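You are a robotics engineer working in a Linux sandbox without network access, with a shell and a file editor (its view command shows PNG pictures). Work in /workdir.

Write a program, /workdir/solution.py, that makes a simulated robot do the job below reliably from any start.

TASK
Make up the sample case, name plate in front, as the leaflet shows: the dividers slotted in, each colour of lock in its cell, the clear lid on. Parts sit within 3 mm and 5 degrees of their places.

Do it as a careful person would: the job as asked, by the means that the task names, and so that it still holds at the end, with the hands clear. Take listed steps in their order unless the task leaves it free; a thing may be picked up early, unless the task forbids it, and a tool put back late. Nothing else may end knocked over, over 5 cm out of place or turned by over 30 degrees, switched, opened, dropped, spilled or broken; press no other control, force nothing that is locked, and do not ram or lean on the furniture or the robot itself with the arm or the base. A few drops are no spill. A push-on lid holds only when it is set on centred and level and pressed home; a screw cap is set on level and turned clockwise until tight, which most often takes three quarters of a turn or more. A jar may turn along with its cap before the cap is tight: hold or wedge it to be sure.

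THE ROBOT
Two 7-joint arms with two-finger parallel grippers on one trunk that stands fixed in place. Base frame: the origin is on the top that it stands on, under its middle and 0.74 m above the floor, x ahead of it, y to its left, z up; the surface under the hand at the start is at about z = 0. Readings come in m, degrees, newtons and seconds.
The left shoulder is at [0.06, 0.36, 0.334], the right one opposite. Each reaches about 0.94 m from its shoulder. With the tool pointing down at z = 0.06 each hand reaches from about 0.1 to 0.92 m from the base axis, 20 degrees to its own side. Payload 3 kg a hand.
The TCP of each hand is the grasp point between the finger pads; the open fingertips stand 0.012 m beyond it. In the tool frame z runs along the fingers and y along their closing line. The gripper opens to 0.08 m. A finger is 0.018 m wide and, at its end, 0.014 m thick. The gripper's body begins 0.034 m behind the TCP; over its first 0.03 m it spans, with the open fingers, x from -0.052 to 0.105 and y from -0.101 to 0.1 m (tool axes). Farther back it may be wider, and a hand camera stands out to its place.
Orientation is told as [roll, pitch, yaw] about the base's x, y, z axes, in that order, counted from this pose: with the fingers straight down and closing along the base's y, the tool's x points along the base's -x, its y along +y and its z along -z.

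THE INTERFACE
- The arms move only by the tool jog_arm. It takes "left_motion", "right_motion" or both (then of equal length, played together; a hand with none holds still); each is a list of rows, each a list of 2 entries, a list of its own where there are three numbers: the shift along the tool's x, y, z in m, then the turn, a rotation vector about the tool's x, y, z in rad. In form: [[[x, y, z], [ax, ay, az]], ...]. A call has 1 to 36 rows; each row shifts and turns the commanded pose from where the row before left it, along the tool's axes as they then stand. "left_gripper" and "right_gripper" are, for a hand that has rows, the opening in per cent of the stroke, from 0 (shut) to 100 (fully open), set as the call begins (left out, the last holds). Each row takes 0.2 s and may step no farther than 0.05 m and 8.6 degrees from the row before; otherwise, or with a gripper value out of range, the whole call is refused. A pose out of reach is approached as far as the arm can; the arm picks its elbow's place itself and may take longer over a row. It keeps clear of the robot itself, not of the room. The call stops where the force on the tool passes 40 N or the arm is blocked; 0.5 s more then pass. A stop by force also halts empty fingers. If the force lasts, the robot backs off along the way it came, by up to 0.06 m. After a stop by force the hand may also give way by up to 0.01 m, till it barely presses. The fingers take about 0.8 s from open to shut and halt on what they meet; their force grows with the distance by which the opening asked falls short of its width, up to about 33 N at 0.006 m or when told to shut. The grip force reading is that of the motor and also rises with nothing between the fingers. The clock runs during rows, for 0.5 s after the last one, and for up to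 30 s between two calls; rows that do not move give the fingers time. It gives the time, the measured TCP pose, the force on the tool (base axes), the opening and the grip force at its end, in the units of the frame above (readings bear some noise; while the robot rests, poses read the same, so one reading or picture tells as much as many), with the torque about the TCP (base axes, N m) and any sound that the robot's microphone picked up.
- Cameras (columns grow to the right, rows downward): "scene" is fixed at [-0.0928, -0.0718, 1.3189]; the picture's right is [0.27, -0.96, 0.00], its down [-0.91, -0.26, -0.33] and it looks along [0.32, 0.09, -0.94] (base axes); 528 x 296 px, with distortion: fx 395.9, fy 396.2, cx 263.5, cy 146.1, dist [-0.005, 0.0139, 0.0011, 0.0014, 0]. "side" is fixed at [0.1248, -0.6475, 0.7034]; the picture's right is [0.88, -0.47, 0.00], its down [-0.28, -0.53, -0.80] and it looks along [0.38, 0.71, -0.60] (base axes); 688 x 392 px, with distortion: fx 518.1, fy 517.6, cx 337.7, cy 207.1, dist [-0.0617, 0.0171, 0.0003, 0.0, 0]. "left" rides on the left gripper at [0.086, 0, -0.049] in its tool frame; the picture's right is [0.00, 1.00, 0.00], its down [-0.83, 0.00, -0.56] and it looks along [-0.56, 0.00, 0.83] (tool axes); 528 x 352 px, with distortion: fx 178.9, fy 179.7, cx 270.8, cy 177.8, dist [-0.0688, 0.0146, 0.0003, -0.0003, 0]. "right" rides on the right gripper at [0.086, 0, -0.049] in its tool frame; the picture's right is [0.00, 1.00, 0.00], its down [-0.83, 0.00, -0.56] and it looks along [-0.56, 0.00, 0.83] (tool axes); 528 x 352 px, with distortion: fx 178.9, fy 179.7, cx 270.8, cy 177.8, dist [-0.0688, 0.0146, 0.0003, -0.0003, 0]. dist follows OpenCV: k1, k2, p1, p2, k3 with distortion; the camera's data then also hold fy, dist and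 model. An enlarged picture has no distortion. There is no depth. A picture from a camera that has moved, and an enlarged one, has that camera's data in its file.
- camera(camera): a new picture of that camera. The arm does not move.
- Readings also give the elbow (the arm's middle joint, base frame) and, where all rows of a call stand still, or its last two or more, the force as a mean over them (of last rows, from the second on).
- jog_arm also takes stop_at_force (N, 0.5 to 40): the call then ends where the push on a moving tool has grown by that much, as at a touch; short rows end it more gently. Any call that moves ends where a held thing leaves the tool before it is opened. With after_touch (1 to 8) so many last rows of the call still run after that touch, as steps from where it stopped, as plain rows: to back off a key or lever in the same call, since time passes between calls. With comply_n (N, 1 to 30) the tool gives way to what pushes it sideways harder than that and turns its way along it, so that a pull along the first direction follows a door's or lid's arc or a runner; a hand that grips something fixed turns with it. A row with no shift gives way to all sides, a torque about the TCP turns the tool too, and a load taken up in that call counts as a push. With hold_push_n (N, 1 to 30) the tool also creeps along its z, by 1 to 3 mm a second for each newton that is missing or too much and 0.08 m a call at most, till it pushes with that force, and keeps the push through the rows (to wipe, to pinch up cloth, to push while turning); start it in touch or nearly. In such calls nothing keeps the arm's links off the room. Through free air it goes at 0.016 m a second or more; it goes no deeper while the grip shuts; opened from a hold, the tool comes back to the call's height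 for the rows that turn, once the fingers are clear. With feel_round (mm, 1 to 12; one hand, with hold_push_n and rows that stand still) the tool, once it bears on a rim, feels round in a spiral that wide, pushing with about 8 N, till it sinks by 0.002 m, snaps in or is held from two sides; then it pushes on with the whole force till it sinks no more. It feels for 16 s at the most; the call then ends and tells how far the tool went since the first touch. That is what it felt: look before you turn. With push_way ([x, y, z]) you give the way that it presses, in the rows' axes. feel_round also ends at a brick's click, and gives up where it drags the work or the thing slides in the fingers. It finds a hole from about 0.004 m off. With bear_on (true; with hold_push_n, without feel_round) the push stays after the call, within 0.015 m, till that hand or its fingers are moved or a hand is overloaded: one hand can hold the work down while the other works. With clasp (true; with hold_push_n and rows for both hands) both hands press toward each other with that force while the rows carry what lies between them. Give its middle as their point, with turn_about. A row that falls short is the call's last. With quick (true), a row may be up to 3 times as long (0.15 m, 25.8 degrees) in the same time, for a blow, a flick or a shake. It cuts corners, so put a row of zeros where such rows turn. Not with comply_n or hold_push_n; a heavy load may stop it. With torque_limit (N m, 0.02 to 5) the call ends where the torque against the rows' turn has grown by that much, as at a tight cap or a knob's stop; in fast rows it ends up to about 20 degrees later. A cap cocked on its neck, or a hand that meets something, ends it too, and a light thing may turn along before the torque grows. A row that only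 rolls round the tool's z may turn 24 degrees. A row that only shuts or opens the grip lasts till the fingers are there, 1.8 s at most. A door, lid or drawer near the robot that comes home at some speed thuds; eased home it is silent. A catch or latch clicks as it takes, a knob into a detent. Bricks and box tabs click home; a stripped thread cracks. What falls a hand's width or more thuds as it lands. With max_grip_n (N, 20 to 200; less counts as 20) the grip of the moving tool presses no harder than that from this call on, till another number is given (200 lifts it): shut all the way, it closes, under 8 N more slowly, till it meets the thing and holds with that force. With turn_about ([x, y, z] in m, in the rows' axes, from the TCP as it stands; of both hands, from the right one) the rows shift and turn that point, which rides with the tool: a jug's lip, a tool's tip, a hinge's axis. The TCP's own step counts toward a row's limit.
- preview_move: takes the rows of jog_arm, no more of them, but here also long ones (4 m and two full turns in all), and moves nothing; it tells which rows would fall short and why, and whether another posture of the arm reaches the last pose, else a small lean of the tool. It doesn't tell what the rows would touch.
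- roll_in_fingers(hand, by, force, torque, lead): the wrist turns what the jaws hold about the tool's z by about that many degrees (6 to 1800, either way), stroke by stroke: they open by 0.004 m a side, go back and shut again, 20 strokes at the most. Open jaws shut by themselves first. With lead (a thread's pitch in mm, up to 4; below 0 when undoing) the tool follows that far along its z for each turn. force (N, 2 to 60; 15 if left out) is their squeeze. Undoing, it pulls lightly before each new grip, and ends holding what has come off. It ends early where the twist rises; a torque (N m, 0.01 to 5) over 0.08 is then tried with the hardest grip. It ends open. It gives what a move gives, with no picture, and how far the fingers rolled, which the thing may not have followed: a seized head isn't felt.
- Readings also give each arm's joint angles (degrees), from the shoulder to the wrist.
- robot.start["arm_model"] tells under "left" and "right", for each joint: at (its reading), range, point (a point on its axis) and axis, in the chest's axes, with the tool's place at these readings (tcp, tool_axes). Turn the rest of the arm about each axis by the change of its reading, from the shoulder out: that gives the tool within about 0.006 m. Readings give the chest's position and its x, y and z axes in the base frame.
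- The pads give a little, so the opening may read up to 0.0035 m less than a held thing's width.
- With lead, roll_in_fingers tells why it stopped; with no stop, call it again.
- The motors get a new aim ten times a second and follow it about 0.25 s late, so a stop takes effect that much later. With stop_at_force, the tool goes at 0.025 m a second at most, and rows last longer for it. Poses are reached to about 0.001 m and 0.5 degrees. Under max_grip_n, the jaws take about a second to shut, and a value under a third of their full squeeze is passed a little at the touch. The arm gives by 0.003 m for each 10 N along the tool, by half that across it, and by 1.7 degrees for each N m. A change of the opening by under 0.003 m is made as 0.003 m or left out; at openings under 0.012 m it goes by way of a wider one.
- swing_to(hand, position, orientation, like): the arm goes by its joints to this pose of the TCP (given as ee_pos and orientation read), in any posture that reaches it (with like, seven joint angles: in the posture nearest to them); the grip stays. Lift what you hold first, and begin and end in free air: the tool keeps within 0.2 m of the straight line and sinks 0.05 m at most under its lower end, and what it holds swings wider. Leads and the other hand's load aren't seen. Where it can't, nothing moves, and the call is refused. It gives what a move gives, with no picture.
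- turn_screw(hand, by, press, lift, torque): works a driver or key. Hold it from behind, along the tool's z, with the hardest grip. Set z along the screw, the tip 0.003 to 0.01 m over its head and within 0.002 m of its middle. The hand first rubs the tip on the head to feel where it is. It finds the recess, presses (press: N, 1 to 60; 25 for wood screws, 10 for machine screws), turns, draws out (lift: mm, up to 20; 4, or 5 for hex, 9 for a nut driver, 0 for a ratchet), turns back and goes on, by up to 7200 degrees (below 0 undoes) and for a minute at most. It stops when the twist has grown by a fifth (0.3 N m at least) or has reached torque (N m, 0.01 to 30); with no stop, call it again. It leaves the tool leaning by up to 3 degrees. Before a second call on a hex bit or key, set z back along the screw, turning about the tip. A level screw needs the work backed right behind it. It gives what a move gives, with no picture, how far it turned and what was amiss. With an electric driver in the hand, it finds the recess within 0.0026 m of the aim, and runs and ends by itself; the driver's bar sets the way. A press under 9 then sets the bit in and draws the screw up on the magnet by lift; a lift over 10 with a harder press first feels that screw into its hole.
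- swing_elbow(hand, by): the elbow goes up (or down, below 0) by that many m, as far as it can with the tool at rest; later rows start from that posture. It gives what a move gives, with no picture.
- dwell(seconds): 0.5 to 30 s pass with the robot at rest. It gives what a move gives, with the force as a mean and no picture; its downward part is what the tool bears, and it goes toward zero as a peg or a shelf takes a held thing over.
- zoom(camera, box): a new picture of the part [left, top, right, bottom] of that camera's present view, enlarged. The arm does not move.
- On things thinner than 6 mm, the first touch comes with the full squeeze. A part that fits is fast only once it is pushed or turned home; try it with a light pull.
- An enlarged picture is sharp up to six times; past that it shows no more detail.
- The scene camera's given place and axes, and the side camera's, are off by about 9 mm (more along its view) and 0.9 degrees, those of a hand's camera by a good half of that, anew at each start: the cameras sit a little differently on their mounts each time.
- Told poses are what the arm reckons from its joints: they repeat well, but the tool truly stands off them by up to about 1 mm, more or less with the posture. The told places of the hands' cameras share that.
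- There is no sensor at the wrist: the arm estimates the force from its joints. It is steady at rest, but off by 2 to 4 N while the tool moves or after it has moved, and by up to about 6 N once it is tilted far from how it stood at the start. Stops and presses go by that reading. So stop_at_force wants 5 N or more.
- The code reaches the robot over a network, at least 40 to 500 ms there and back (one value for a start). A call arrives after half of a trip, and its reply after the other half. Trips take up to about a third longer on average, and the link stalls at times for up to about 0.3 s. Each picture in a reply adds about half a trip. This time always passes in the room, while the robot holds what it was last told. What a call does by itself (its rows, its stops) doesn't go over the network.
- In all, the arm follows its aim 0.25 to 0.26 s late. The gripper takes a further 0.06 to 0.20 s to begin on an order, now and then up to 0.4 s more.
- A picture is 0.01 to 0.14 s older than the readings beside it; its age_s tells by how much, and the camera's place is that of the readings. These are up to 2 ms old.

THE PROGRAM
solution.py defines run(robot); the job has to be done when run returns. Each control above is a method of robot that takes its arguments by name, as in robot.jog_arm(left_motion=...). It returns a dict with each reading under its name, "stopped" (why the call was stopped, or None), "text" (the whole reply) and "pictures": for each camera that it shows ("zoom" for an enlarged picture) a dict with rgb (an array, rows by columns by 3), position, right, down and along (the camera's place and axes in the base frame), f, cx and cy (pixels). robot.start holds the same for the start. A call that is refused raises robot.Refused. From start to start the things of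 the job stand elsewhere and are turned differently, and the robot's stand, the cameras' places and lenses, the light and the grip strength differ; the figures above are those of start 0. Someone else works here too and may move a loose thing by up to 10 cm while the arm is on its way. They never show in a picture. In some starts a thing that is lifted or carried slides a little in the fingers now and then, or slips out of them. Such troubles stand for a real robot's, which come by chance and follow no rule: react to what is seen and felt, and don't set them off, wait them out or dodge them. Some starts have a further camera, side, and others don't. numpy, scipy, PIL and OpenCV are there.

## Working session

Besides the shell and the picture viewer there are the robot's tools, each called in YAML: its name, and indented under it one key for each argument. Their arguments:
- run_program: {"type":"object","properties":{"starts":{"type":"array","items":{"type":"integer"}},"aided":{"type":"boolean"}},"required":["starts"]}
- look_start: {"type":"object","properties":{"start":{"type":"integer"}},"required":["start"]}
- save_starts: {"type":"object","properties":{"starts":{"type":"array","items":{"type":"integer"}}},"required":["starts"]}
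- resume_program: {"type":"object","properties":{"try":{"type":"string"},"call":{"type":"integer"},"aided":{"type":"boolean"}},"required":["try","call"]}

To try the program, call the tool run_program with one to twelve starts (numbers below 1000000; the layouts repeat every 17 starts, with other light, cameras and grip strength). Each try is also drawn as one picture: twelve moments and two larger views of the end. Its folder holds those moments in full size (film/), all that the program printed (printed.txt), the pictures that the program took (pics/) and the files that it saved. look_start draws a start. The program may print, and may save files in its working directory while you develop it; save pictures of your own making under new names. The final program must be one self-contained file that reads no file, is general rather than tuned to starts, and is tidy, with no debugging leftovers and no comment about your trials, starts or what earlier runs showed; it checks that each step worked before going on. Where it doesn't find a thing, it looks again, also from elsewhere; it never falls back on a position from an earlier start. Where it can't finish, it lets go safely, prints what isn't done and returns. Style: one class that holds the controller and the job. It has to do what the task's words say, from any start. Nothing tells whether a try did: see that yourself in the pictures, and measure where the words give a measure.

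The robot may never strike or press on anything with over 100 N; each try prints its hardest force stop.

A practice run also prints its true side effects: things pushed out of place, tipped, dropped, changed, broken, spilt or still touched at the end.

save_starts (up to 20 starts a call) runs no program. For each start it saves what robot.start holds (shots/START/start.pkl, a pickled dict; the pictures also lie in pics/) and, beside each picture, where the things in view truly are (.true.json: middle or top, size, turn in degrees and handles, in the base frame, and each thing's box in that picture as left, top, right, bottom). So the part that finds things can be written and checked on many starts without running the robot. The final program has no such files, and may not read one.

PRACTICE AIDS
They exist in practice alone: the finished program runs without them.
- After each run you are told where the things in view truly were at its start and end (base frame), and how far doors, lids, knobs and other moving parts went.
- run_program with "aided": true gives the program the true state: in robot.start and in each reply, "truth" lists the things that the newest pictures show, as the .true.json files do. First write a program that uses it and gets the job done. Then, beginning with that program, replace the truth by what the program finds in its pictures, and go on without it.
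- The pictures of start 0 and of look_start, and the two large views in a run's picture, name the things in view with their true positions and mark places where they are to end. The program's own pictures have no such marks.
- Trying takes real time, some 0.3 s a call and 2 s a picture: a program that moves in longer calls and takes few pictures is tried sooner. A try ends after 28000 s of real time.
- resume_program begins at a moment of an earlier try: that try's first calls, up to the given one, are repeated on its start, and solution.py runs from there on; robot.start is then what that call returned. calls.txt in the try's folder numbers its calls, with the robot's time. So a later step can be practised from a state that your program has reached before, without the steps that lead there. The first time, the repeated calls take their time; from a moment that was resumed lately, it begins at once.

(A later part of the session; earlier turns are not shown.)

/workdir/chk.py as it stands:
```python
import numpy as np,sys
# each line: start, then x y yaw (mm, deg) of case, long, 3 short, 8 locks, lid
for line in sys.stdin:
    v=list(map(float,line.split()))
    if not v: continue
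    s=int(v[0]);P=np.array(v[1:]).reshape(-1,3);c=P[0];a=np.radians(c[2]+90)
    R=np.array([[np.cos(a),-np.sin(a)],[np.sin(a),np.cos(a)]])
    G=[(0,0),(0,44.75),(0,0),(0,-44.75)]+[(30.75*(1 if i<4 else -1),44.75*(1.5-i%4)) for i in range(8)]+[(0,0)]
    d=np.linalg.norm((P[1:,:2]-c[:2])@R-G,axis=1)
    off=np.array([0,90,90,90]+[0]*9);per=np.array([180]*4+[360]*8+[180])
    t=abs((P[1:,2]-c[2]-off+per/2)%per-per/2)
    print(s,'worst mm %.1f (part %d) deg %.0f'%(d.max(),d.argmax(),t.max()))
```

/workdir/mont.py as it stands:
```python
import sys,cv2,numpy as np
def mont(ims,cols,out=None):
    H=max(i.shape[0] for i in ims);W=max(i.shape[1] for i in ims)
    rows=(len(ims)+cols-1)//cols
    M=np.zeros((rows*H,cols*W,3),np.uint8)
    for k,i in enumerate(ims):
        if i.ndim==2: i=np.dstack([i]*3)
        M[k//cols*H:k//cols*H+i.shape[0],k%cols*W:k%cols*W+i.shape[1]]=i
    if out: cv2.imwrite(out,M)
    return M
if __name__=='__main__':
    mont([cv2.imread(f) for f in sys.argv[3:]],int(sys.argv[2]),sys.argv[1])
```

View /workdir/runs/064_start126/film.png

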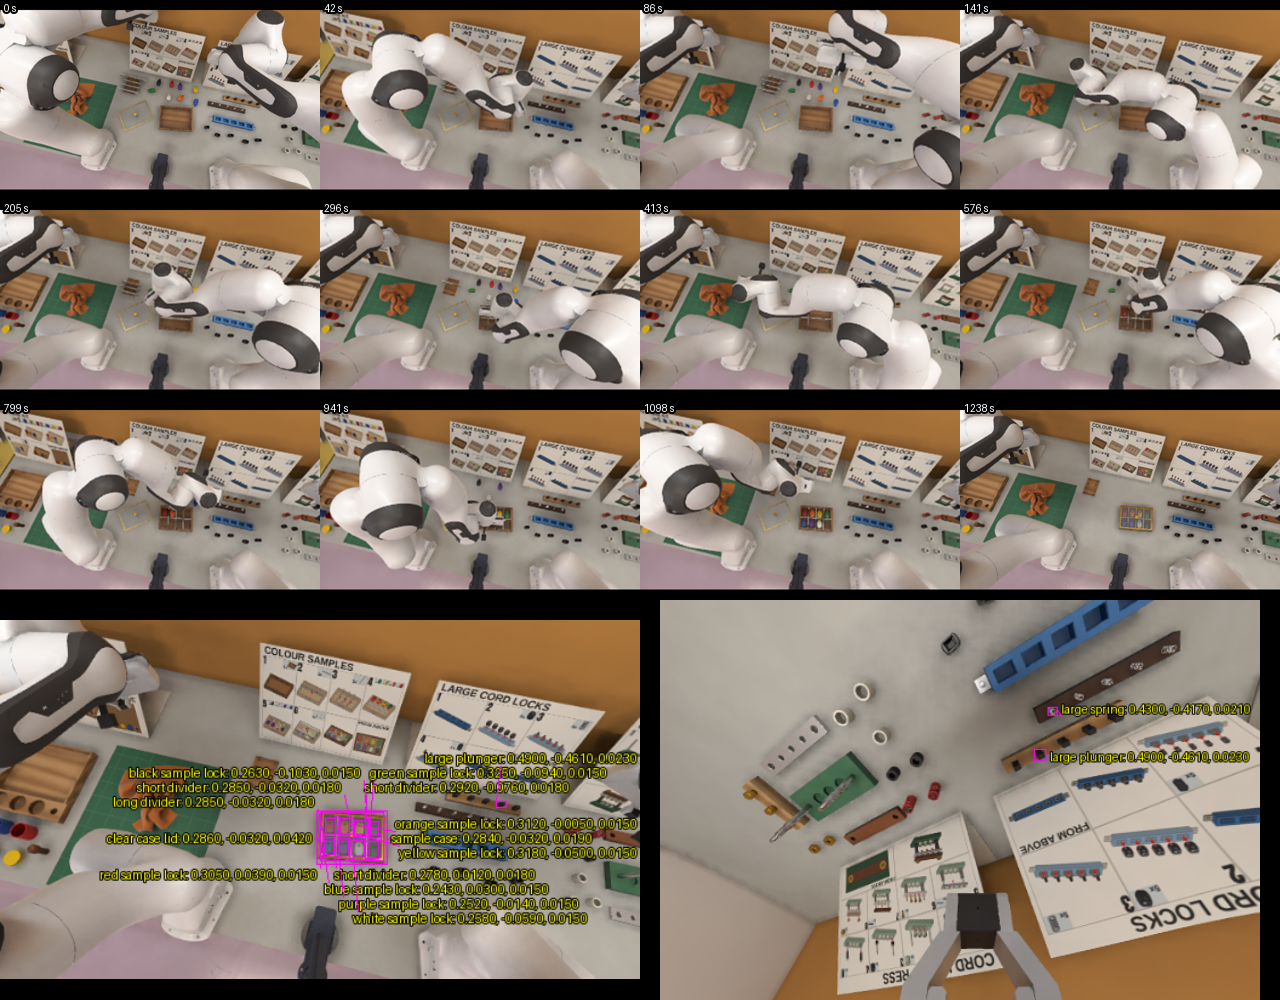

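run_program:
  starts: [138,139,140,141,142,143,144,145,146,147,148,149]

```text
start 138: the program ran to its end; ended at 1044 s after 499 calls; force stops 0; side effects: none; picture: runs/065_start138/film.png
truly, at the start (base frame, m): sample case middle [0.273, -0.037, 0.019], turned -85.0 degrees; long divider middle [0.474, 0.185, 0.017], turned -107.0 degrees; short divider middle [0.382, 0.213, 0.017], turned -107.0 degrees; short divider middle [0.413, 0.204, 0.017], turned -107.0 degrees; short divider middle [0.444, 0.194, 0.017], turned -107.0 degrees; red sample lock middle [0.496, -0.006, 0.009], turned 97.0 degrees; orange sample lock middle [0.344, -0.192, 0.009], turned -128.0 degrees; yellow sample lock middle [0.494, -0.136, 0.009], turned -95.0 degrees; green sample lock middle [0.402, 0.042, 0.009], turned -84.0 degrees; blue sample lock middle [0.43, -0.079, 0.009], turned -61.0 degrees; purple sample lock middle [0.418, -0.17, 0.009], turned -58.0 degrees; white sample lock middle [0.409, -0.017, 0.009], turned -92.0 degrees; black sample lock middle [0.489, 0.064, 0.009], turned -93.0 degrees; clear case lid middle [0.223, 0.205, 0.012], turned -94.0 degrees; large spring middle [0.43, -0.283, 0.021], turned -90.0 degrees; sample leaflet middle [0.648, 0.112, 0.133], turned -90.0 degrees
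truly, at the end (base frame, m): sample case middle [0.267, -0.04, 0.019], turned -88.0 degrees; long divider middle [0.267, -0.04, 0.018], turned -88.0 degrees; short divider middle [0.265, 0.005, 0.018], turned -178.0 degrees; short divider middle [0.267, -0.04, 0.018], turned -178.0 degrees; short divider middle [0.269, -0.084, 0.018], turned -178.0 degrees; red sample lock middle [0.296, 0.028, 0.015], turned -89.0 degrees; orange sample lock middle [0.297, -0.017, 0.015], turned -88.0 degrees; yellow sample lock middle [0.298, -0.061, 0.015], turned -88.0 degrees; green sample lock middle [0.3, -0.106, 0.015], turned -89.0 degrees; blue sample lock middle [0.233, 0.026, 0.015], turned -88.0 degrees; purple sample lock middle [0.236, -0.018, 0.015], turned -88.0 degrees; white sample lock middle [0.236, -0.063, 0.015], turned -88.0 degrees; black sample lock middle [0.239, -0.108, 0.015], turned -88.0 degrees; clear case lid middle [0.268, -0.04, 0.042], turned -88.0 degrees; large spring middle [0.43, -0.467, 0.021], turned -90.0 degrees; large plunger middle [0.49, -0.511, 0.023], turned -90.0 degrees
lay in the yellow lock: the lock is not where it was
The case is made up.

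start 139: the program ran to its end; ended at 1002 s after 490 calls; force stops 0; side effects: none; picture: runs/065_start139/film.png
truly, at the start (base frame, m): sample case middle [0.27, -0.037, 0.019], turned -84.0 degrees; long divider middle [0.49, 0.22, 0.017], turned -91.0 degrees; short divider middle [0.394, 0.222, 0.017], turned -91.0 degrees; short divider middle [0.426, 0.221, 0.017], turned -91.0 degrees; short divider middle [0.458, 0.22, 0.017], turned -91.0 degrees; red sample lock middle [0.493, -0.023, 0.009], turned -93.0 degrees; orange sample lock middle [0.405, -0.075, 0.009], turned -97.0 degrees; yellow sample lock middle [0.489, -0.19, 0.009], turned 21.0 degrees; green sample lock middle [0.407, 0.05, 0.009], turned -63.0 degrees; blue sample lock middle [0.385, -0.183, 0.009], turned -51.0 degrees; purple sample lock middle [0.493, -0.116, 0.009], turned -75.0 degrees; white sample lock middle [0.412, -0.014, 0.009], turned -77.0 degrees; black sample lock middle [0.485, 0.061, 0.009], turned -69.0 degrees; clear case lid middle [0.287, 0.189, 0.012], turned -86.0 degrees; lock leaflet middle [0.639, -0.42, 0.133], turned -90.0 degrees; sample leaflet middle [0.641, 0.076, 0.133], turned -90.0 degrees
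truly, at the end (base frame, m): sample case middle [0.271, -0.037, 0.019], turned -84.0 degrees; long divider middle [0.271, -0.037, 0.018], turned -85.0 degrees; short divider middle [0.267, 0.008, 0.018], turned -174.0 degrees; short divider middle [0.271, -0.037, 0.018], turned -174.0 degrees; short divider middle [0.275, -0.081, 0.018], turned -174.0 degrees; red sample lock middle [0.295, 0.033, 0.015], turned -84.0 degrees; orange sample lock middle [0.299, -0.011, 0.015], turned -84.0 degrees; yellow sample lock middle [0.305, -0.056, 0.015], turned -84.0 degrees; green sample lock middle [0.309, -0.101, 0.015], turned -85.0 degrees; blue sample lock middle [0.234, 0.027, 0.015], turned -84.0 degrees; purple sample lock middle [0.239, -0.018, 0.015], turned -84.0 degrees; white sample lock middle [0.243, -0.062, 0.015], turned -85.0 degrees; black sample lock middle [0.247, -0.107, 0.015], turned -85.0 degrees; clear case lid middle [0.272, -0.037, 0.042], turned -84.0 degrees; large spring middle [0.43, -0.467, 0.021], turned -90.0 degrees; large plunger middle [0.49, -0.511, 0.023], turned -90.0 degrees
lay in the red lock: the lock is not where it was
lay in the orange lock: it slipped out of the fingers
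The case is made up.

start 140: the program ran to its end; ended at 935 s after 461 calls; force stops 0; side effects: none; picture: runs/065_start140/film.png
truly, at the start (base frame, m): sample case middle [0.222, -0.012, 0.019], turned 103.0 degrees; long divider middle [0.446, 0.246, 0.017], turned -96.0 degrees; short divider middle [0.35, 0.256, 0.017], turned -96.0 degrees; short divider middle [0.382, 0.253, 0.017], turned -96.0 degrees; short divider middle [0.414, 0.249, 0.017], turned -96.0 degrees; red sample lock middle [0.445, 0.024, 0.009], turned -99.0 degrees; orange sample lock middle [0.379, -0.025, 0.009], turned -92.0 degrees; yellow sample lock middle [0.374, -0.163, 0.009], turned -88.0 degrees; green sample lock middle [0.383, 0.138, 0.009], turned -110.0 degrees; blue sample lock middle [0.274, -0.162, 0.009], turned -64.0 degrees; purple sample lock middle [0.384, -0.074, 0.009], turned -97.0 degrees; white sample lock middle [0.355, 0.065, 0.009], turned -104.0 degrees; black sample lock middle [0.45, 0.107, 0.009], turned -84.0 degrees; clear case lid middle [0.24, 0.259, 0.012], turned -93.0 degrees; sample leaflet middle [0.598, 0.095, 0.133], turned -89.0 degrees; lock leaflet middle [0.589, -0.37, 0.133], turned -90.0 degrees
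truly, at the end (base frame, m): sample case middle [0.222, -0.012, 0.019], turned -90.0 degrees; long divider middle [0.223, -0.012, 0.018], turned -91.0 degrees; short divider middle [0.223, 0.033, 0.018], turned 180.0 degrees; short divider middle [0.223, -0.012, 0.018], turned 180.0 degrees; short divider middle [0.222, -0.057, 0.018], turned 180.0 degrees; red sample lock middle [0.254, 0.055, 0.015], turned -90.0 degrees; orange sample lock middle [0.253, 0.011, 0.015], turned -91.0 degrees; yellow sample lock middle [0.253, -0.035, 0.015], turned -91.0 degrees; green sample lock middle [0.253, -0.079, 0.015], turned -91.0 degrees; blue sample lock middle [0.193, 0.055, 0.015], turned -91.0 degrees; purple sample lock middle [0.192, 0.01, 0.015], turned -91.0 degrees; white sample lock middle [0.192, -0.035, 0.015], turned -90.0 degrees; black sample lock middle [0.191, -0.079, 0.015], turned -90.0 degrees; clear case lid middle [0.224, -0.013, 0.042], turned -90.0 degrees; large plunger middle [0.44, -0.461, 0.023], turned -90.0 degrees; return spring middle [0.41, -0.675, 0.023], turned -90.0 degrees
lay in the red lock: the lock is not where it was
The case is made up.

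start 141: the program ran to its end; ended at 1093 s after 471 calls; force stops 0; side effects: none; picture: runs/065_start141/film.png
truly, at the start (base frame, m): sample case middle [0.265, -0.131, 0.019], turned -77.0 degrees; long divider middle [0.493, 0.192, 0.017], turned -82.0 degrees; short divider middle [0.398, 0.179, 0.017], turned -82.0 degrees; short divider middle [0.43, 0.183, 0.017], turned -82.0 degrees; short divider middle [0.462, 0.187, 0.017], turned -82.0 degrees; red sample lock middle [0.472, 0.07, 0.009], turned -90.0 degrees; orange sample lock middle [0.424, -0.116, 0.009], turned -94.0 degrees; yellow sample lock middle [0.503, -0.191, 0.009], turned -87.0 degrees; green sample lock middle [0.408, 0.056, 0.009], turned -87.0 degrees; blue sample lock middle [0.423, -0.199, 0.009], turned -59.0 degrees; purple sample lock middle [0.502, -0.084, 0.009], turned -91.0 degrees; white sample lock middle [0.431, -0.019, 0.009], turned -77.0 degrees; black sample lock middle [0.503, -0.005, 0.009], turned -96.0 degrees; clear case lid middle [0.258, 0.135, 0.012], turned -118.0 degrees; sample leaflet middle [0.639, 0.01, 0.133], turned -90.0 degrees; large spring middle [0.43, -0.333, 0.021], turned -90.0 degrees
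truly, at the end (base frame, m): sample case middle [0.265, -0.131, 0.019], turned -77.0 degrees; long divider middle [0.266, -0.131, 0.018], turned -77.0 degrees; short divider middle [0.255, -0.088, 0.018], turned 13.0 degrees; short divider middle [0.266, -0.131, 0.018], turned 13.0 degrees; short divider middle [0.276, -0.175, 0.018], turned 13.0 degrees; red sample lock middle [0.281, -0.058, 0.015], turned -77.0 degrees; orange sample lock middle [0.29, -0.102, 0.015], turned -77.0 degrees; yellow sample lock middle [0.3, -0.146, 0.015], turned -77.0 degrees; green sample lock middle [0.312, -0.19, 0.015], turned -77.0 degrees; blue sample lock middle [0.22, -0.073, 0.015], turned -78.0 degrees; purple sample lock middle [0.229, -0.116, 0.015], turned -77.0 degrees; white sample lock middle [0.241, -0.16, 0.015], turned -77.0 degrees; black sample lock middle [0.251, -0.204, 0.015], turned -77.0 degrees; clear case lid middle [0.266, -0.131, 0.042], turned -77.0 degrees; large spring middle [0.43, -0.471, 0.021], turned -90.0 degrees; large plunger middle [0.49, -0.561, 0.023], turned -90.0 degrees
put the lid on: the lid is not where it was
The case is made up.

start 142: the program ran to its end; ended at 1064 s after 544 calls; force stops 0; side effects: none; picture: runs/065_start142/film.png
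truly, at the start (base frame, m): sample case middle [0.267, -0.062, 0.019], turned -114.0 degrees; long divider middle [0.476, 0.21, 0.017], turned -104.0 degrees; short divider middle [0.383, 0.232, 0.017], turned -104.0 degrees; short divider middle [0.414, 0.225, 0.017], turned -104.0 degrees; short divider middle [0.445, 0.217, 0.017], turned -104.0 degrees; red sample lock middle [0.496, -0.012, 0.009], turned -90.0 degrees; orange sample lock middle [0.428, -0.075, 0.009], turned -92.0 degrees; yellow sample lock middle [0.497, -0.199, 0.009], turned -121.0 degrees; green sample lock middle [0.386, 0.093, 0.009], turned -95.0 degrees; blue sample lock middle [0.415, -0.136, 0.009], turned -64.0 degrees; purple sample lock middle [0.503, -0.071, 0.009], turned -103.0 degrees; white sample lock middle [0.416, -0.009, 0.009], turned -85.0 degrees; black sample lock middle [0.485, 0.042, 0.009], turned -94.0 degrees; clear case lid middle [0.224, 0.2, 0.012], turned -123.0 degrees; divider holder middle [0.43, 0.221, 0.007], turned -104.0 degrees; sample leaflet middle [0.642, 0.061, 0.133], turned -90.0 degrees
truly, at the end (base frame, m): sample case middle [0.266, -0.062, 0.019], turned -114.0 degrees; long divider middle [0.267, -0.063, 0.018], turned -114.0 degrees; short divider middle [0.285, -0.022, 0.018], turned 156.0 degrees; short divider middle [0.267, -0.063, 0.018], turned 156.0 degrees; short divider middle [0.248, -0.103, 0.018], turned 156.0 degrees; red sample lock middle [0.322, -0.014, 0.015], turned -115.0 degrees; orange sample lock middle [0.303, -0.055, 0.015], turned -114.0 degrees; yellow sample lock middle [0.285, -0.095, 0.015], turned -113.0 degrees; green sample lock middle [0.268, -0.136, 0.015], turned -114.0 degrees; blue sample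 lock middle [0.265, 0.011, 0.015], turned -114.0 degrees; purple sample lock middle [0.247, -0.03, 0.015], turned -114.0 degrees; white sample lock middle [0.229, -0.071, 0.015], turned -114.0 degrees; black sample lock middle [0.212, -0.112, 0.015], turned -114.0 degrees; clear case lid middle [0.266, -0.062, 0.042], turned -114.0 degrees; large spring middle [0.43, -0.467, 0.021], turned -90.0 degrees; large plunger middle [0.49, -0.511, 0.023], turned -90.0 degrees
lay in the black lock: it slipped out of the fingers
The case is made up.

start 143: the program ran to its end; ended at 1016 s after 456 calls; force stops 0; side effects: none; picture: runs/065_start143/film.png
truly, at the start (base frame, m): sample case middle [0.284, -0.032, 0.019], turned -81.0 degrees; long divider middle [0.485, 0.288, 0.017], turned -91.0 degrees; short divider middle [0.389, 0.29, 0.017], turned -91.0 degrees; short divider middle [0.421, 0.289, 0.017], turned -91.0 degrees; short divider middle [0.453, 0.289, 0.017], turned -91.0 degrees; red sample lock middle [0.505, 0.037, 0.009], turned -89.0 degrees; orange sample lock middle [0.424, -0.037, 0.009], turned -121.0 degrees; yellow sample lock middle [0.503, -0.121, 0.009], turned -95.0 degrees; green sample lock middle [0.429, 0.154, 0.009], turned 15.0 degrees; blue sample lock middle [0.414, -0.135, 0.009], turned 88.0 degrees; purple sample lock middle [0.501, -0.019, 0.009], turned -80.0 degrees; white sample lock middle [0.413, 0.035, 0.009], turned -94.0 degrees; black sample lock middle [0.496, 0.12, 0.009], turned -93.0 degrees; clear case lid middle [0.253, 0.209, 0.012], turned -53.0 degrees; lock leaflet middle [0.639, -0.37, 0.133], turned -90.0 degrees; sample leaflet middle [0.645, 0.126, 0.133], turned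 -91.0 degrees
truly, at the end (base frame, m): sample case middle [0.284, -0.032, 0.019], turned -82.0 degrees; long divider middle [0.285, -0.032, 0.018], turned -82.0 degrees; short divider middle [0.278, 0.012, 0.018], turned -172.0 degrees; short divider middle [0.285, -0.032, 0.018], turned -172.0 degrees; short divider middle [0.292, -0.076, 0.018], turned -171.0 degrees; red sample lock middle [0.305, 0.039, 0.015], turned -82.0 degrees; orange sample lock middle [0.311, -0.005, 0.015], turned -82.0 degrees; yellow sample lock middle [0.318, -0.049, 0.015], turned -81.0 degrees; green sample lock middle [0.325, -0.094, 0.015], turned -83.0 degrees; blue sample lock middle [0.244, 0.031, 0.015], turned -80.0 degrees; purple sample lock middle [0.251, -0.014, 0.015], turned -81.0 degrees; white sample lock middle [0.257, -0.058, 0.015], turned -81.0 degrees; black sample lock middle [0.265, -0.102, 0.015], turned -81.0 degrees; clear case lid middle [0.286, -0.032, 0.042], turned -82.0 degrees; large plunger middle [0.49, -0.461, 0.023], turned -90.0 degrees; large spring middle [0.43, -0.417, 0.021], turned -90.0 degrees
The case is made up.

start 144: the program ran to its end; ended at 925 s after 433 calls; force stops 0; side effects: none; picture: runs/065_start144/film.png
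truly, at the start (base frame, m): sample case middle [0.28, 0.01, 0.019], turned -111.0 degrees; long divider middle [0.498, 0.272, 0.017], turned -82.0 degrees; short divider middle [0.403, 0.258, 0.017], turned -82.0 degrees; short divider middle [0.435, 0.262, 0.017], turned -82.0 degrees; short divider middle [0.467, 0.267, 0.017], turned -82.0 degrees; red sample lock middle [0.503, 0.083, 0.009], turned -84.0 degrees; orange sample lock middle [0.423, 0.028, 0.009], turned -80.0 degrees; yellow sample lock middle [0.487, -0.1, 0.009], turned -71.0 degrees; green sample lock middle [0.424, 0.155, 0.009], turned -99.0 degrees; blue sample lock middle [0.456, -0.044, 0.009], turned -93.0 degrees; purple sample lock middle [0.495, 0.026, 0.009], turned -96.0 degrees; white sample lock middle [0.429, 0.083, 0.009], turned -82.0 degrees; black sample lock middle [0.503, 0.145, 0.009], turned -96.0 degrees; clear case lid middle [0.301, 0.314, 0.012], turned -91.0 degrees; sample leaflet middle [0.639, 0.16, 0.133], turned -90.0 degrees; divider holder middle [0.451, 0.265, 0.007], turned -82.0 degrees
truly, at the end (base frame, m): sample case middle [0.28, 0.01, 0.019], turned -111.0 degrees; long divider middle [0.28, 0.01, 0.018], turned -111.0 degrees; short divider middle [0.296, 0.052, 0.018], turned 160.0 degrees; short divider middle [0.28, 0.01, 0.018], turned 159.0 degrees; short divider middle [0.264, -0.032, 0.018], turned 159.0 degrees; red sample lock middle [0.332, 0.062, 0.015], turned -111.0 degrees; orange sample lock middle [0.318, 0.02, 0.015], turned -110.0 degrees; yellow sample lock middle [0.301, -0.021, 0.015], turned -111.0 degrees; green sample lock middle [0.285, -0.063, 0.015], turned -112.0 degrees; blue sample lock middle [0.274, 0.084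, 0.015], turned -111.0 degrees; purple sample lock middle [0.26, 0.042, 0.015], turned -111.0 degrees; white sample lock middle [0.243, 0.0, 0.015], turned -111.0 degrees; black sample lock middle [0.227, -0.041, 0.015], turned -111.0 degrees; clear case lid middle [0.281, 0.009, 0.042], turned -111.0 degrees; return spring middle [0.46, -0.625, 0.023], turned -90.0 degrees; return spring middle [0.46, -0.69, 0.023], turned -90.0 degrees
lay in the yellow lock: the lock is not where it was
The case is made up.

start 145: the program ran to its end; ended at 1119 s after 516 calls; force stops 0; side effects: none; picture: runs/065_start145/film.png
truly, at the start (base frame, m): sample case middle [0.226, 0.009, 0.019], turned -85.0 degrees; long divider middle [0.459, 0.283, 0.017], turned -95.0 degrees; short divider middle [0.364, 0.292, 0.017], turned -95.0 degrees; short divider middle [0.396, 0.289, 0.017], turned -95.0 degrees; short divider middle [0.428, 0.286, 0.017], turned -95.0 degrees; red sample lock middle [0.444, 0.038, 0.009], turned -82.0 degrees; orange sample lock middle [0.308, -0.132, 0.009], turned -77.0 degrees; yellow sample lock middle [0.385, -0.032, 0.009], turned -74.0 degrees; green sample lock middle [0.38, 0.116, 0.009], turned -82.0 degrees; blue sample lock middle [0.418, -0.111, 0.009], turned -71.0 degrees; purple sample lock middle [0.453, -0.029, 0.009], turned -93.0 degrees; white sample lock middle [0.352, 0.046, 0.009], turned -97.0 degrees; black sample lock middle [0.39, 0.188, 0.009], turned -99.0 degrees; clear case lid middle [0.22, 0.251, 0.012], turned -108.0 degrees; sample leaflet middle [0.595, 0.103, 0.133], turned -89.0 degrees; divider holder middle [0.412, 0.288, 0.007], turned -95.0 degrees
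truly, at the end (base frame, m): sample case middle [0.226, 0.009, 0.019], turned -85.0 degrees; long divider middle [0.227, 0.009, 0.018], turned -85.0 degrees; short divider middle [0.223, 0.054, 0.018], turned -175.0 degrees; short divider middle [0.227, 0.009, 0.018], turned -175.0 degrees; short divider middle [0.231, -0.036, 0.018], turned -175.0 degrees; red sample lock middle [0.252, 0.078, 0.015], turned -86.0 degrees; orange sample lock middle [0.255, 0.033, 0.015], turned -85.0 degrees; yellow sample lock middle [0.259, -0.01, 0.015], turned -84.0 degrees; green sample lock middle [0.263, -0.056, 0.015], turned -85.0 degrees; blue sample lock middle [0.191, 0.073, 0.015], turned -86.0 degrees; purple sample lock middle [0.194, 0.029, 0.015], turned -85.0 degrees; white sample lock middle [0.198, -0.016, 0.015], turned -86.0 degrees; black sample lock middle [0.201, -0.06, 0.015], turned -85.0 degrees; clear case lid middle [0.226, 0.009, 0.042], turned -85.0 degrees; large plunger middle [0.44, -0.461, 0.023], turned -90.0 degrees; return spring middle [0.41, -0.675, 0.023], turned -90.0 degrees
put the lid on: the right hand does not get there
The case is made up.

start 146: the program ran to its end; ended at 1626 s after 764 calls; force stops 0; side effects: none; picture: runs/065_start146/film.png
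truly, at the start (base frame, m): sample case middle [0.236, -0.065, 0.019], turned -103.0 degrees; long divider middle [0.375, 0.194, 0.017], turned -107.0 degrees; short divider middle [0.283, 0.223, 0.017], turned -107.0 degrees; short divider middle [0.314, 0.213, 0.017], turned -107.0 degrees; short divider middle [0.345, 0.204, 0.017], turned -107.0 degrees; red sample lock middle [0.442, -0.021, 0.009], turned -81.0 degrees; orange sample lock middle [0.386, -0.07, 0.009], turned -92.0 degrees; yellow sample lock middle [0.488, -0.177, 0.009], turned -85.0 degrees; green sample lock middle [0.301, 0.102, 0.009], turned -103.0 degrees; blue sample lock middle [0.381, -0.191, 0.009], turned -101.0 degrees; purple sample lock middle [0.451, -0.119, 0.009], turned -96.0 degrees; white sample lock middle [0.371, 0.012, 0.009], turned -82.0 degrees; black sample lock middle [0.446, 0.089, 0.009], turned -85.0 degrees; clear case lid middle [0.122, 0.178, 0.012], turned -114.0 degrees; sample leaflet middle [0.591, 0.068, 0.133], turned -89.0 degrees; lock leaflet middle [0.589, -0.42, 0.133], turned -90.0 degrees
truly, at the end (base frame, m): sample case middle [0.236, -0.066, 0.019], turned -103.0 degrees; long divider middle [0.237, -0.066, 0.018], turned -103.0 degrees; short divider middle [0.246, -0.022, 0.018], turned 167.0 degrees; short divider middle [0.236, -0.066, 0.018], turned 167.0 degrees; short divider middle [0.226, -0.11, 0.018], turned -13.0 degrees; red sample lock middle [0.282, -0.008, 0.015], turned -103.0 degrees; orange sample lock middle [0.271, -0.051, 0.015], turned -102.0 degrees; yellow sample lock middle [0.26, -0.094, 0.015], turned -103.0 degrees; green sample lock middle [0.251, -0.138, 0.015], turned -102.0 degrees; blue sample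 lock middle [0.221, 0.006, 0.015], turned -103.0 degrees; purple sample lock middle [0.212, -0.037, 0.015], turned -103.0 degrees; white sample lock middle [0.202, -0.081, 0.015], turned -103.0 degrees; black sample lock middle [0.2, -0.126, 0.023], turned -103.0 degrees; clear case lid middle [0.122, 0.178, 0.012], turned -114.0 degrees; large plunger middle [0.44, -0.511, 0.023], turned -90.0 degrees; large spring middle [0.38, -0.467, 0.021], turned -90.0 degrees
lay in the black lock: the black lock does not lie flat in the middle of its cell
lay in the black lock: the left hand does not get there
lay in the black lock: the left hand does not get there
lay in the black lock: the left hand does not get there
lay in the black lock: the black lock is nowhere to be seen
lay in the black lock: the black lock is nowhere to be seen
lay in the black lock: the black lock is nowhere to be seen
lay in the black lock: the black lock is nowhere to be seen
lay in the black lock: the lock stands on its side
lay in the black lock: the black lock is nowhere to be seen
Not done: lay in the black lock, put the lid on.

start 147: the program ran to its end; ended at 909 s after 477 calls; force stops 0; side effects: none; picture: runs/065_start147/film.png
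truly, at the start (base frame, m): sample case middle [0.283, -0.036, 0.019], turned -89.0 degrees; long divider middle [0.457, 0.275, 0.017], turned -113.0 degrees; short divider middle [0.369, 0.312, 0.017], turned -113.0 degrees; short divider middle [0.398, 0.3, 0.017], turned -113.0 degrees; short divider middle [0.428, 0.287, 0.017], turned -113.0 degrees; red sample lock middle [0.501, 0.03, 0.009], turned -89.0 degrees; orange sample lock middle [0.401, -0.019, 0.009], turned -94.0 degrees; yellow sample lock middle [0.503, -0.091, 0.009], turned -87.0 degrees; green sample lock middle [0.432, 0.124, 0.009], turned -69.0 degrees; blue sample lock middle [0.413, -0.118, 0.009], turned 144.0 degrees; purple sample lock middle [0.498, -0.149, 0.009], turned -92.0 degrees; white sample lock middle [0.432, 0.059, 0.009], turned -107.0 degrees; black sample lock middle [0.503, 0.095, 0.009], turned -96.0 degrees; clear case lid middle [0.225, 0.221, 0.012], turned -95.0 degrees; lock leaflet middle [0.639, -0.37, 0.133], turned -90.0 degrees; sample leaflet middle [0.639, 0.11, 0.133], turned -90.0 degrees
truly, at the end (base frame, m): sample case middle [0.283, -0.036, 0.019], turned -89.0 degrees; long divider middle [0.284, -0.036, 0.018], turned -89.0 degrees; short divider middle [0.283, 0.009, 0.018], turned -179.0 degrees; short divider middle [0.284, -0.036, 0.018], turned -179.0 degrees; short divider middle [0.284, -0.081, 0.018], turned -179.0 degrees; red sample lock middle [0.313, 0.032, 0.015], turned -89.0 degrees; orange sample lock middle [0.315, -0.014, 0.015], turned -89.0 degrees; yellow sample lock middle [0.314, -0.059, 0.015], turned -89.0 degrees; green sample lock middle [0.315, -0.102, 0.015], turned -89.0 degrees; blue sample lock middle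 [0.251, 0.03, 0.015], turned -90.0 degrees; purple sample lock middle [0.252, -0.014, 0.015], turned -88.0 degrees; white sample lock middle [0.254, -0.058, 0.015], turned -89.0 degrees; black sample lock middle [0.254, -0.103, 0.015], turned -89.0 degrees; clear case lid middle [0.284, -0.037, 0.042], turned -89.0 degrees; large plunger middle [0.49, -0.461, 0.023], turned -90.0 degrees; orange cloth middle [0.269, 0.595, 0.018], its own corners [[0.174, 0.629, 0.001], [0.233, 0.503, 0.002], [0.39, 0.522, 0.001], [0.318, 0.684, 0.001]], 35% lying open
lay in the black lock: the lock is not where it was
The case is made up.

start 148: the program ran to its end; ended at 934 s after 468 calls; force stops 0; side effects: none; picture: runs/065_start148/film.png
truly, at the start (base frame, m): sample case middle [0.268, -0.05, 0.019], turned -79.0 degrees; long divider middle [0.492, 0.188, 0.017], turned -89.0 degrees; short divider middle [0.396, 0.186, 0.017], turned -89.0 degrees; short divider middle [0.428, 0.186, 0.017], turned -89.0 degrees; short divider middle [0.46, 0.187, 0.017], turned -89.0 degrees; red sample lock middle [0.504, -0.02, 0.009], turned -86.0 degrees; orange sample lock middle [0.367, -0.204, 0.009], turned -99.0 degrees; yellow sample lock middle [0.428, -0.073, 0.009], turned -74.0 degrees; green sample lock middle [0.397, 0.087, 0.009], turned -102.0 degrees; blue sample lock middle [0.446, -0.148, 0.009], turned -107.0 degrees; purple sample lock middle [0.502, -0.073, 0.009], turned -92.0 degrees; white sample lock middle [0.429, 0.012, 0.009], turned -93.0 degrees; black sample lock middle [0.502, 0.066, 0.009], turned -90.0 degrees; clear case lid middle [0.284, 0.227, 0.012], turned -81.0 degrees; lock leaflet middle [0.639, -0.42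, 0.133], turned -90.0 degrees; sample leaflet middle [0.642, 0.071, 0.133], turned -90.0 degrees
truly, at the end (base frame, m): sample case middle [0.262, -0.053, 0.019], turned -82.0 degrees; long divider middle [0.262, -0.053, 0.018], turned -82.0 degrees; short divider middle [0.256, -0.008, 0.018], turned -172.0 degrees; short divider middle [0.262, -0.053, 0.018], turned -172.0 degrees; short divider middle [0.268, -0.097, 0.018], turned -172.0 degrees; red sample lock middle [0.282, 0.018, 0.015], turned -82.0 degrees; orange sample lock middle [0.289, -0.026, 0.015], turned -81.0 degrees; yellow sample lock middle [0.296, -0.071, 0.015], turned -80.0 degrees; green sample lock middle [0.303, -0.114, 0.015], turned -82.0 degrees; blue sample lock middle [0.222, 0.01, 0.015], turned -83.0 degrees; purple sample lock middle [0.228, -0.034, 0.015], turned -83.0 degrees; white sample lock middle [0.234, -0.079, 0.015], turned -82.0 degrees; black sample lock middle [0.241, -0.123, 0.015], turned -82.0 degrees; clear case lid middle [0.263, -0.052, 0.042], turned -82.0 degrees; large spring middle [0.43, -0.467, 0.021], turned -90.0 degrees; large plunger middle [0.49, -0.511, 0.023], turned -90.0 degrees
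The case is made up.

start 149: the program ran to its end; ended at 1056 s after 496 calls; force stops 0; side effects: none; picture: runs/065_start149/film.png
truly, at the start (base frame, m): sample case middle [0.271, 0.014, 0.019], turned -105.0 degrees; long divider middle [0.492, 0.288, 0.017], turned -89.0 degrees; short divider middle [0.396, 0.286, 0.017], turned -89.0 degrees; short divider middle [0.428, 0.287, 0.017], turned -89.0 degrees; short divider middle [0.46, 0.288, 0.017], turned -89.0 degrees; red sample lock middle [0.503, 0.083, 0.009], turned -84.0 degrees; orange sample lock middle [0.427, 0.017, 0.009], turned -98.0 degrees; yellow sample lock middle [0.415, -0.1, 0.009], turned -121.0 degrees; green sample lock middle [0.435, 0.155, 0.009], turned 93.0 degrees; blue sample lock middle [0.461, -0.041, 0.009], turned -84.0 degrees; purple sample lock middle [0.496, 0.024, 0.009], turned -89.0 degrees; white sample lock middle [0.436, 0.107, 0.009], turned -87.0 degrees; black sample lock middle [0.502, 0.138, 0.009], turned -98.0 degrees; clear case lid middle [0.239, 0.315, 0.012], turned -52.0 degrees; large spring middle [0.43, -0.183, 0.021], turned -90.0 degrees; large spring middle [0.43, -0.229, 0.021], turned -90.0 degrees
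truly, at the end (base frame, m): sample case middle [0.271, 0.015, 0.019], turned -105.0 degrees; long divider middle [0.272, 0.015, 0.018], turned -105.0 degrees; short divider middle [0.283, 0.058, 0.018], turned 165.0 degrees; short divider middle [0.271, 0.014, 0.018], turned 165.0 degrees; short divider middle [0.26, -0.029, 0.018], turned 165.0 degrees; red sample lock middle [0.319, 0.072, 0.015], turned -105.0 degrees; orange sample lock middle [0.307, 0.029, 0.015], turned -103.0 degrees; yellow sample lock middle [0.295, -0.015, 0.015], turned -105.0 degrees; green sample lock middle [0.283, -0.058, 0.015], turned -103.0 degrees; blue sample lock middle [0.258, 0.087, 0.015], turned -106.0 degrees; purple sample lock middle [0.247, 0.044, 0.015], turned -105.0 degrees; white sample lock middle [0.236, 0.001, 0.015], turned -105.0 degrees; black sample lock middle [0.225, -0.042, 0.015], turned -104.0 degrees; clear case lid middle [0.272, 0.015, 0.042], turned -105.0 degrees; return spring middle [0.46, -0.625, 0.023], turned -90.0 degrees; return spring middle [0.46, -0.69, 0.023], turned -90.0 degrees
The case is made up.
```

```bash
cd /workdir && cat > r065.txt <<'E'
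138 267 -40 -88 267 -40 -88 265 5 -178 267 -40 -178 269 -84 -178 296 28 -89 297 -17 -88 298 -61 -88 300 -106 -89 233 26 -88 236 -18 -88 236 -63 -88 239 -108 -88 268 -40 -88
139 271 -37 -84 271 -37 -85 267 8 -174 271 -37 -174 275 -81 -174 295 33 -84 299 -11 -84 305 -56 -84 309 -101 -85 234 27 -84 239 -18 -84 243 -62 -85 247 -107 -85 272 -37 -84
140 222 -12 -90 223 -12 -91 223 33 180 223 -12 180 222 -57 180 254 55 -90 253 11 -91 253 -35 -91 253 -79 -91 193 55 -91 192 10 -91 192 -35 -90 191 -79 -90 224 -13 -90
141 265 -131 -77 266 -131 -77 255 -88 13 266 -131 13 276 -175 13 281 -58 -77 290 -102 -77 300 -146 -77 312 -190 -77 220 -73 -78 229 -116 -77 241 -160 -77 251 -204 -77 266 -131 -77
142 266 -62 -114 267 -63 -114 285 -22 156 267 -63 156 248 -103 156 322 -14 -115 303 -55 -114 285 -95 -113 268 -136 -114 265 11 -114 247 -30 -114 229 -71 -114 212 -112 -114 266 -62 -114
143 284 -32 -82 285 -32 -82 278 12 -172 285 -32 -172 292 -76 -171 305 39 -82 311 -5 -82 318 -49 -81 325 -94 -83 244 31 -80 251 -14 -81 257 -58 -81 265 -102 -81 286 -32 -82
144 280 10 -111 280 10 -111 296 52 160 280 10 159 264 -32 159 332 62 -111 318 20 -110 301 -21 -111 285 -63 -112 274 84 -111 260 42 -111 243 0 -111 227 -41 -111 281 9 -111
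145 226 9 -85 227 9 -85 223 54 -175 227 9 -175 231 -36 -175 252 78 -86 255 33 -85 259 -10 -84 263 -56 -85 191 73 -86 194 29 -85 198 -16 -86 201 -60 -85 226 9 -85
146 236 -66 -103 237 -66 -103 246 -22 167 236 -66 167 226 -110 -13 282 -8 -103 271 -51 -102 260 -94 -103 251 -138 -102 221 6 -103 212 -37 -103 202 -81 -103 200 -126 -103 122 178 -114
147 283 -36 -89 284 -36 -89 283 9 -179 284 -36 -179 284 -81 -179 313 32 -89 315 -14 -89 314 -59 -89 315 -102 -89 251 30 -90 252 -14 -88 254 -58 -89 254 -103 -89 284 -37 -89
148 262 -53 -82 262 -53 -82 256 -8 -172 262 -53 -172 268 -97 -172 282 18 -82 289 -26 -81 296 -71 -80 303 -114 -82 222 10 -83 228 -34 -83 234 -79 -82 241 -123 -82 263 -52 -82
149 271 15 -105 272 15 -105 283 58 165 271 14 165 260 -29 165 319 72 -105 307 29 -103 295 -15 -105 283 -58 -103 258 87 -106 247 44 -105 236 1 -105 225 -42 -104 272 15 -105
E
python3 chk.py < r065.txt; cat runs/065_start146/printed.txt; ls src; wc -l src/*; cat build.sh; cat pc.py
```

```text
138 worst mm 1.1 (part 10) deg 1
139 worst mm 1.1 (part 6) deg 1
140 worst mm 2.2 (part 12) deg 1
141 worst mm 2.0 (part 7) deg 1
142 worst mm 1.8 (part 11) deg 1
143 worst mm 2.2 (part 11) deg 2
144 worst mm 1.4 (part 12) deg 1
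145 worst mm 1.5 (part 8) deg 1
146 worst mm 269.3 (part 12) deg 11
147 worst mm 1.9 (part 5) deg 1
148 worst mm 1.7 (part 7) deg 2
149 worst mm 1.1 (part 11) deg 2
lay in the black lock: the black lock does not lie flat in the middle of its cell
lay in the black lock: the left hand does not get there
lay in the black lock: the left hand does not get there
lay in the black lock: the left hand does not get there
lay in the black lock: the black lock is nowhere to be seen
lay in the black lock: the black lock is nowhere to be seen
lay in the black lock: the black lock is nowhere to be seen
lay in the black lock: the black lock is nowhere to be seen
lay in the black lock: the lock stands on its side
lay in the black lock: the black lock is nowhere to be seen
Not done: lay in the black lock, put the lid on.
const.py
dev.py
exp.py
exp2.py
exp_drop.py
exp_slip.py
find.py
geom.py
head.py
job.py
job_before_handover.py.bak
vision.py
    43 src/const.py
   100 src/dev.py
    13 src/exp.py
    28 src/exp2.py
    16 src/exp_drop.py
    13 src/exp_slip.py
   255 src/find.py
    76 src/geom.py
    21 src/head.py
   992 src/job.py
   868 src/job_before_handover.py.bak
   338 src/vision.py
  2763 total
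#!/bin/sh
cd /workdir/src && cat head.py const.py geom.py vision.py find.py job.py $1 > ../solution.py && cd .. && python3 -m py_compile solution.py && wc -l solution.py
import sys,glob,os,cv2
from mont import mont
def pics(run):
    Z=[int(l.split()[0]) for l in open(f'runs/{run}/calls.txt') if 'zoom' in l]
    F=sorted(glob.glob(f'runs/{run}/pics/*zoom.png'),key=lambda f:int(os.path.basename(f).split('_')[0]))
    return dict(zip(Z[-len(F):],F))
if __name__=='__main__':
    P=pics(sys.argv[1]);I=[]
    for n in sys.argv[2:]:
        im=cv2.imread(P[int(n)]);cv2.putText(im,n,(2,14),0,.5,(0,0,255));I.append(im)
    mont(I,min(3,len(I)),'v/a.png')
```

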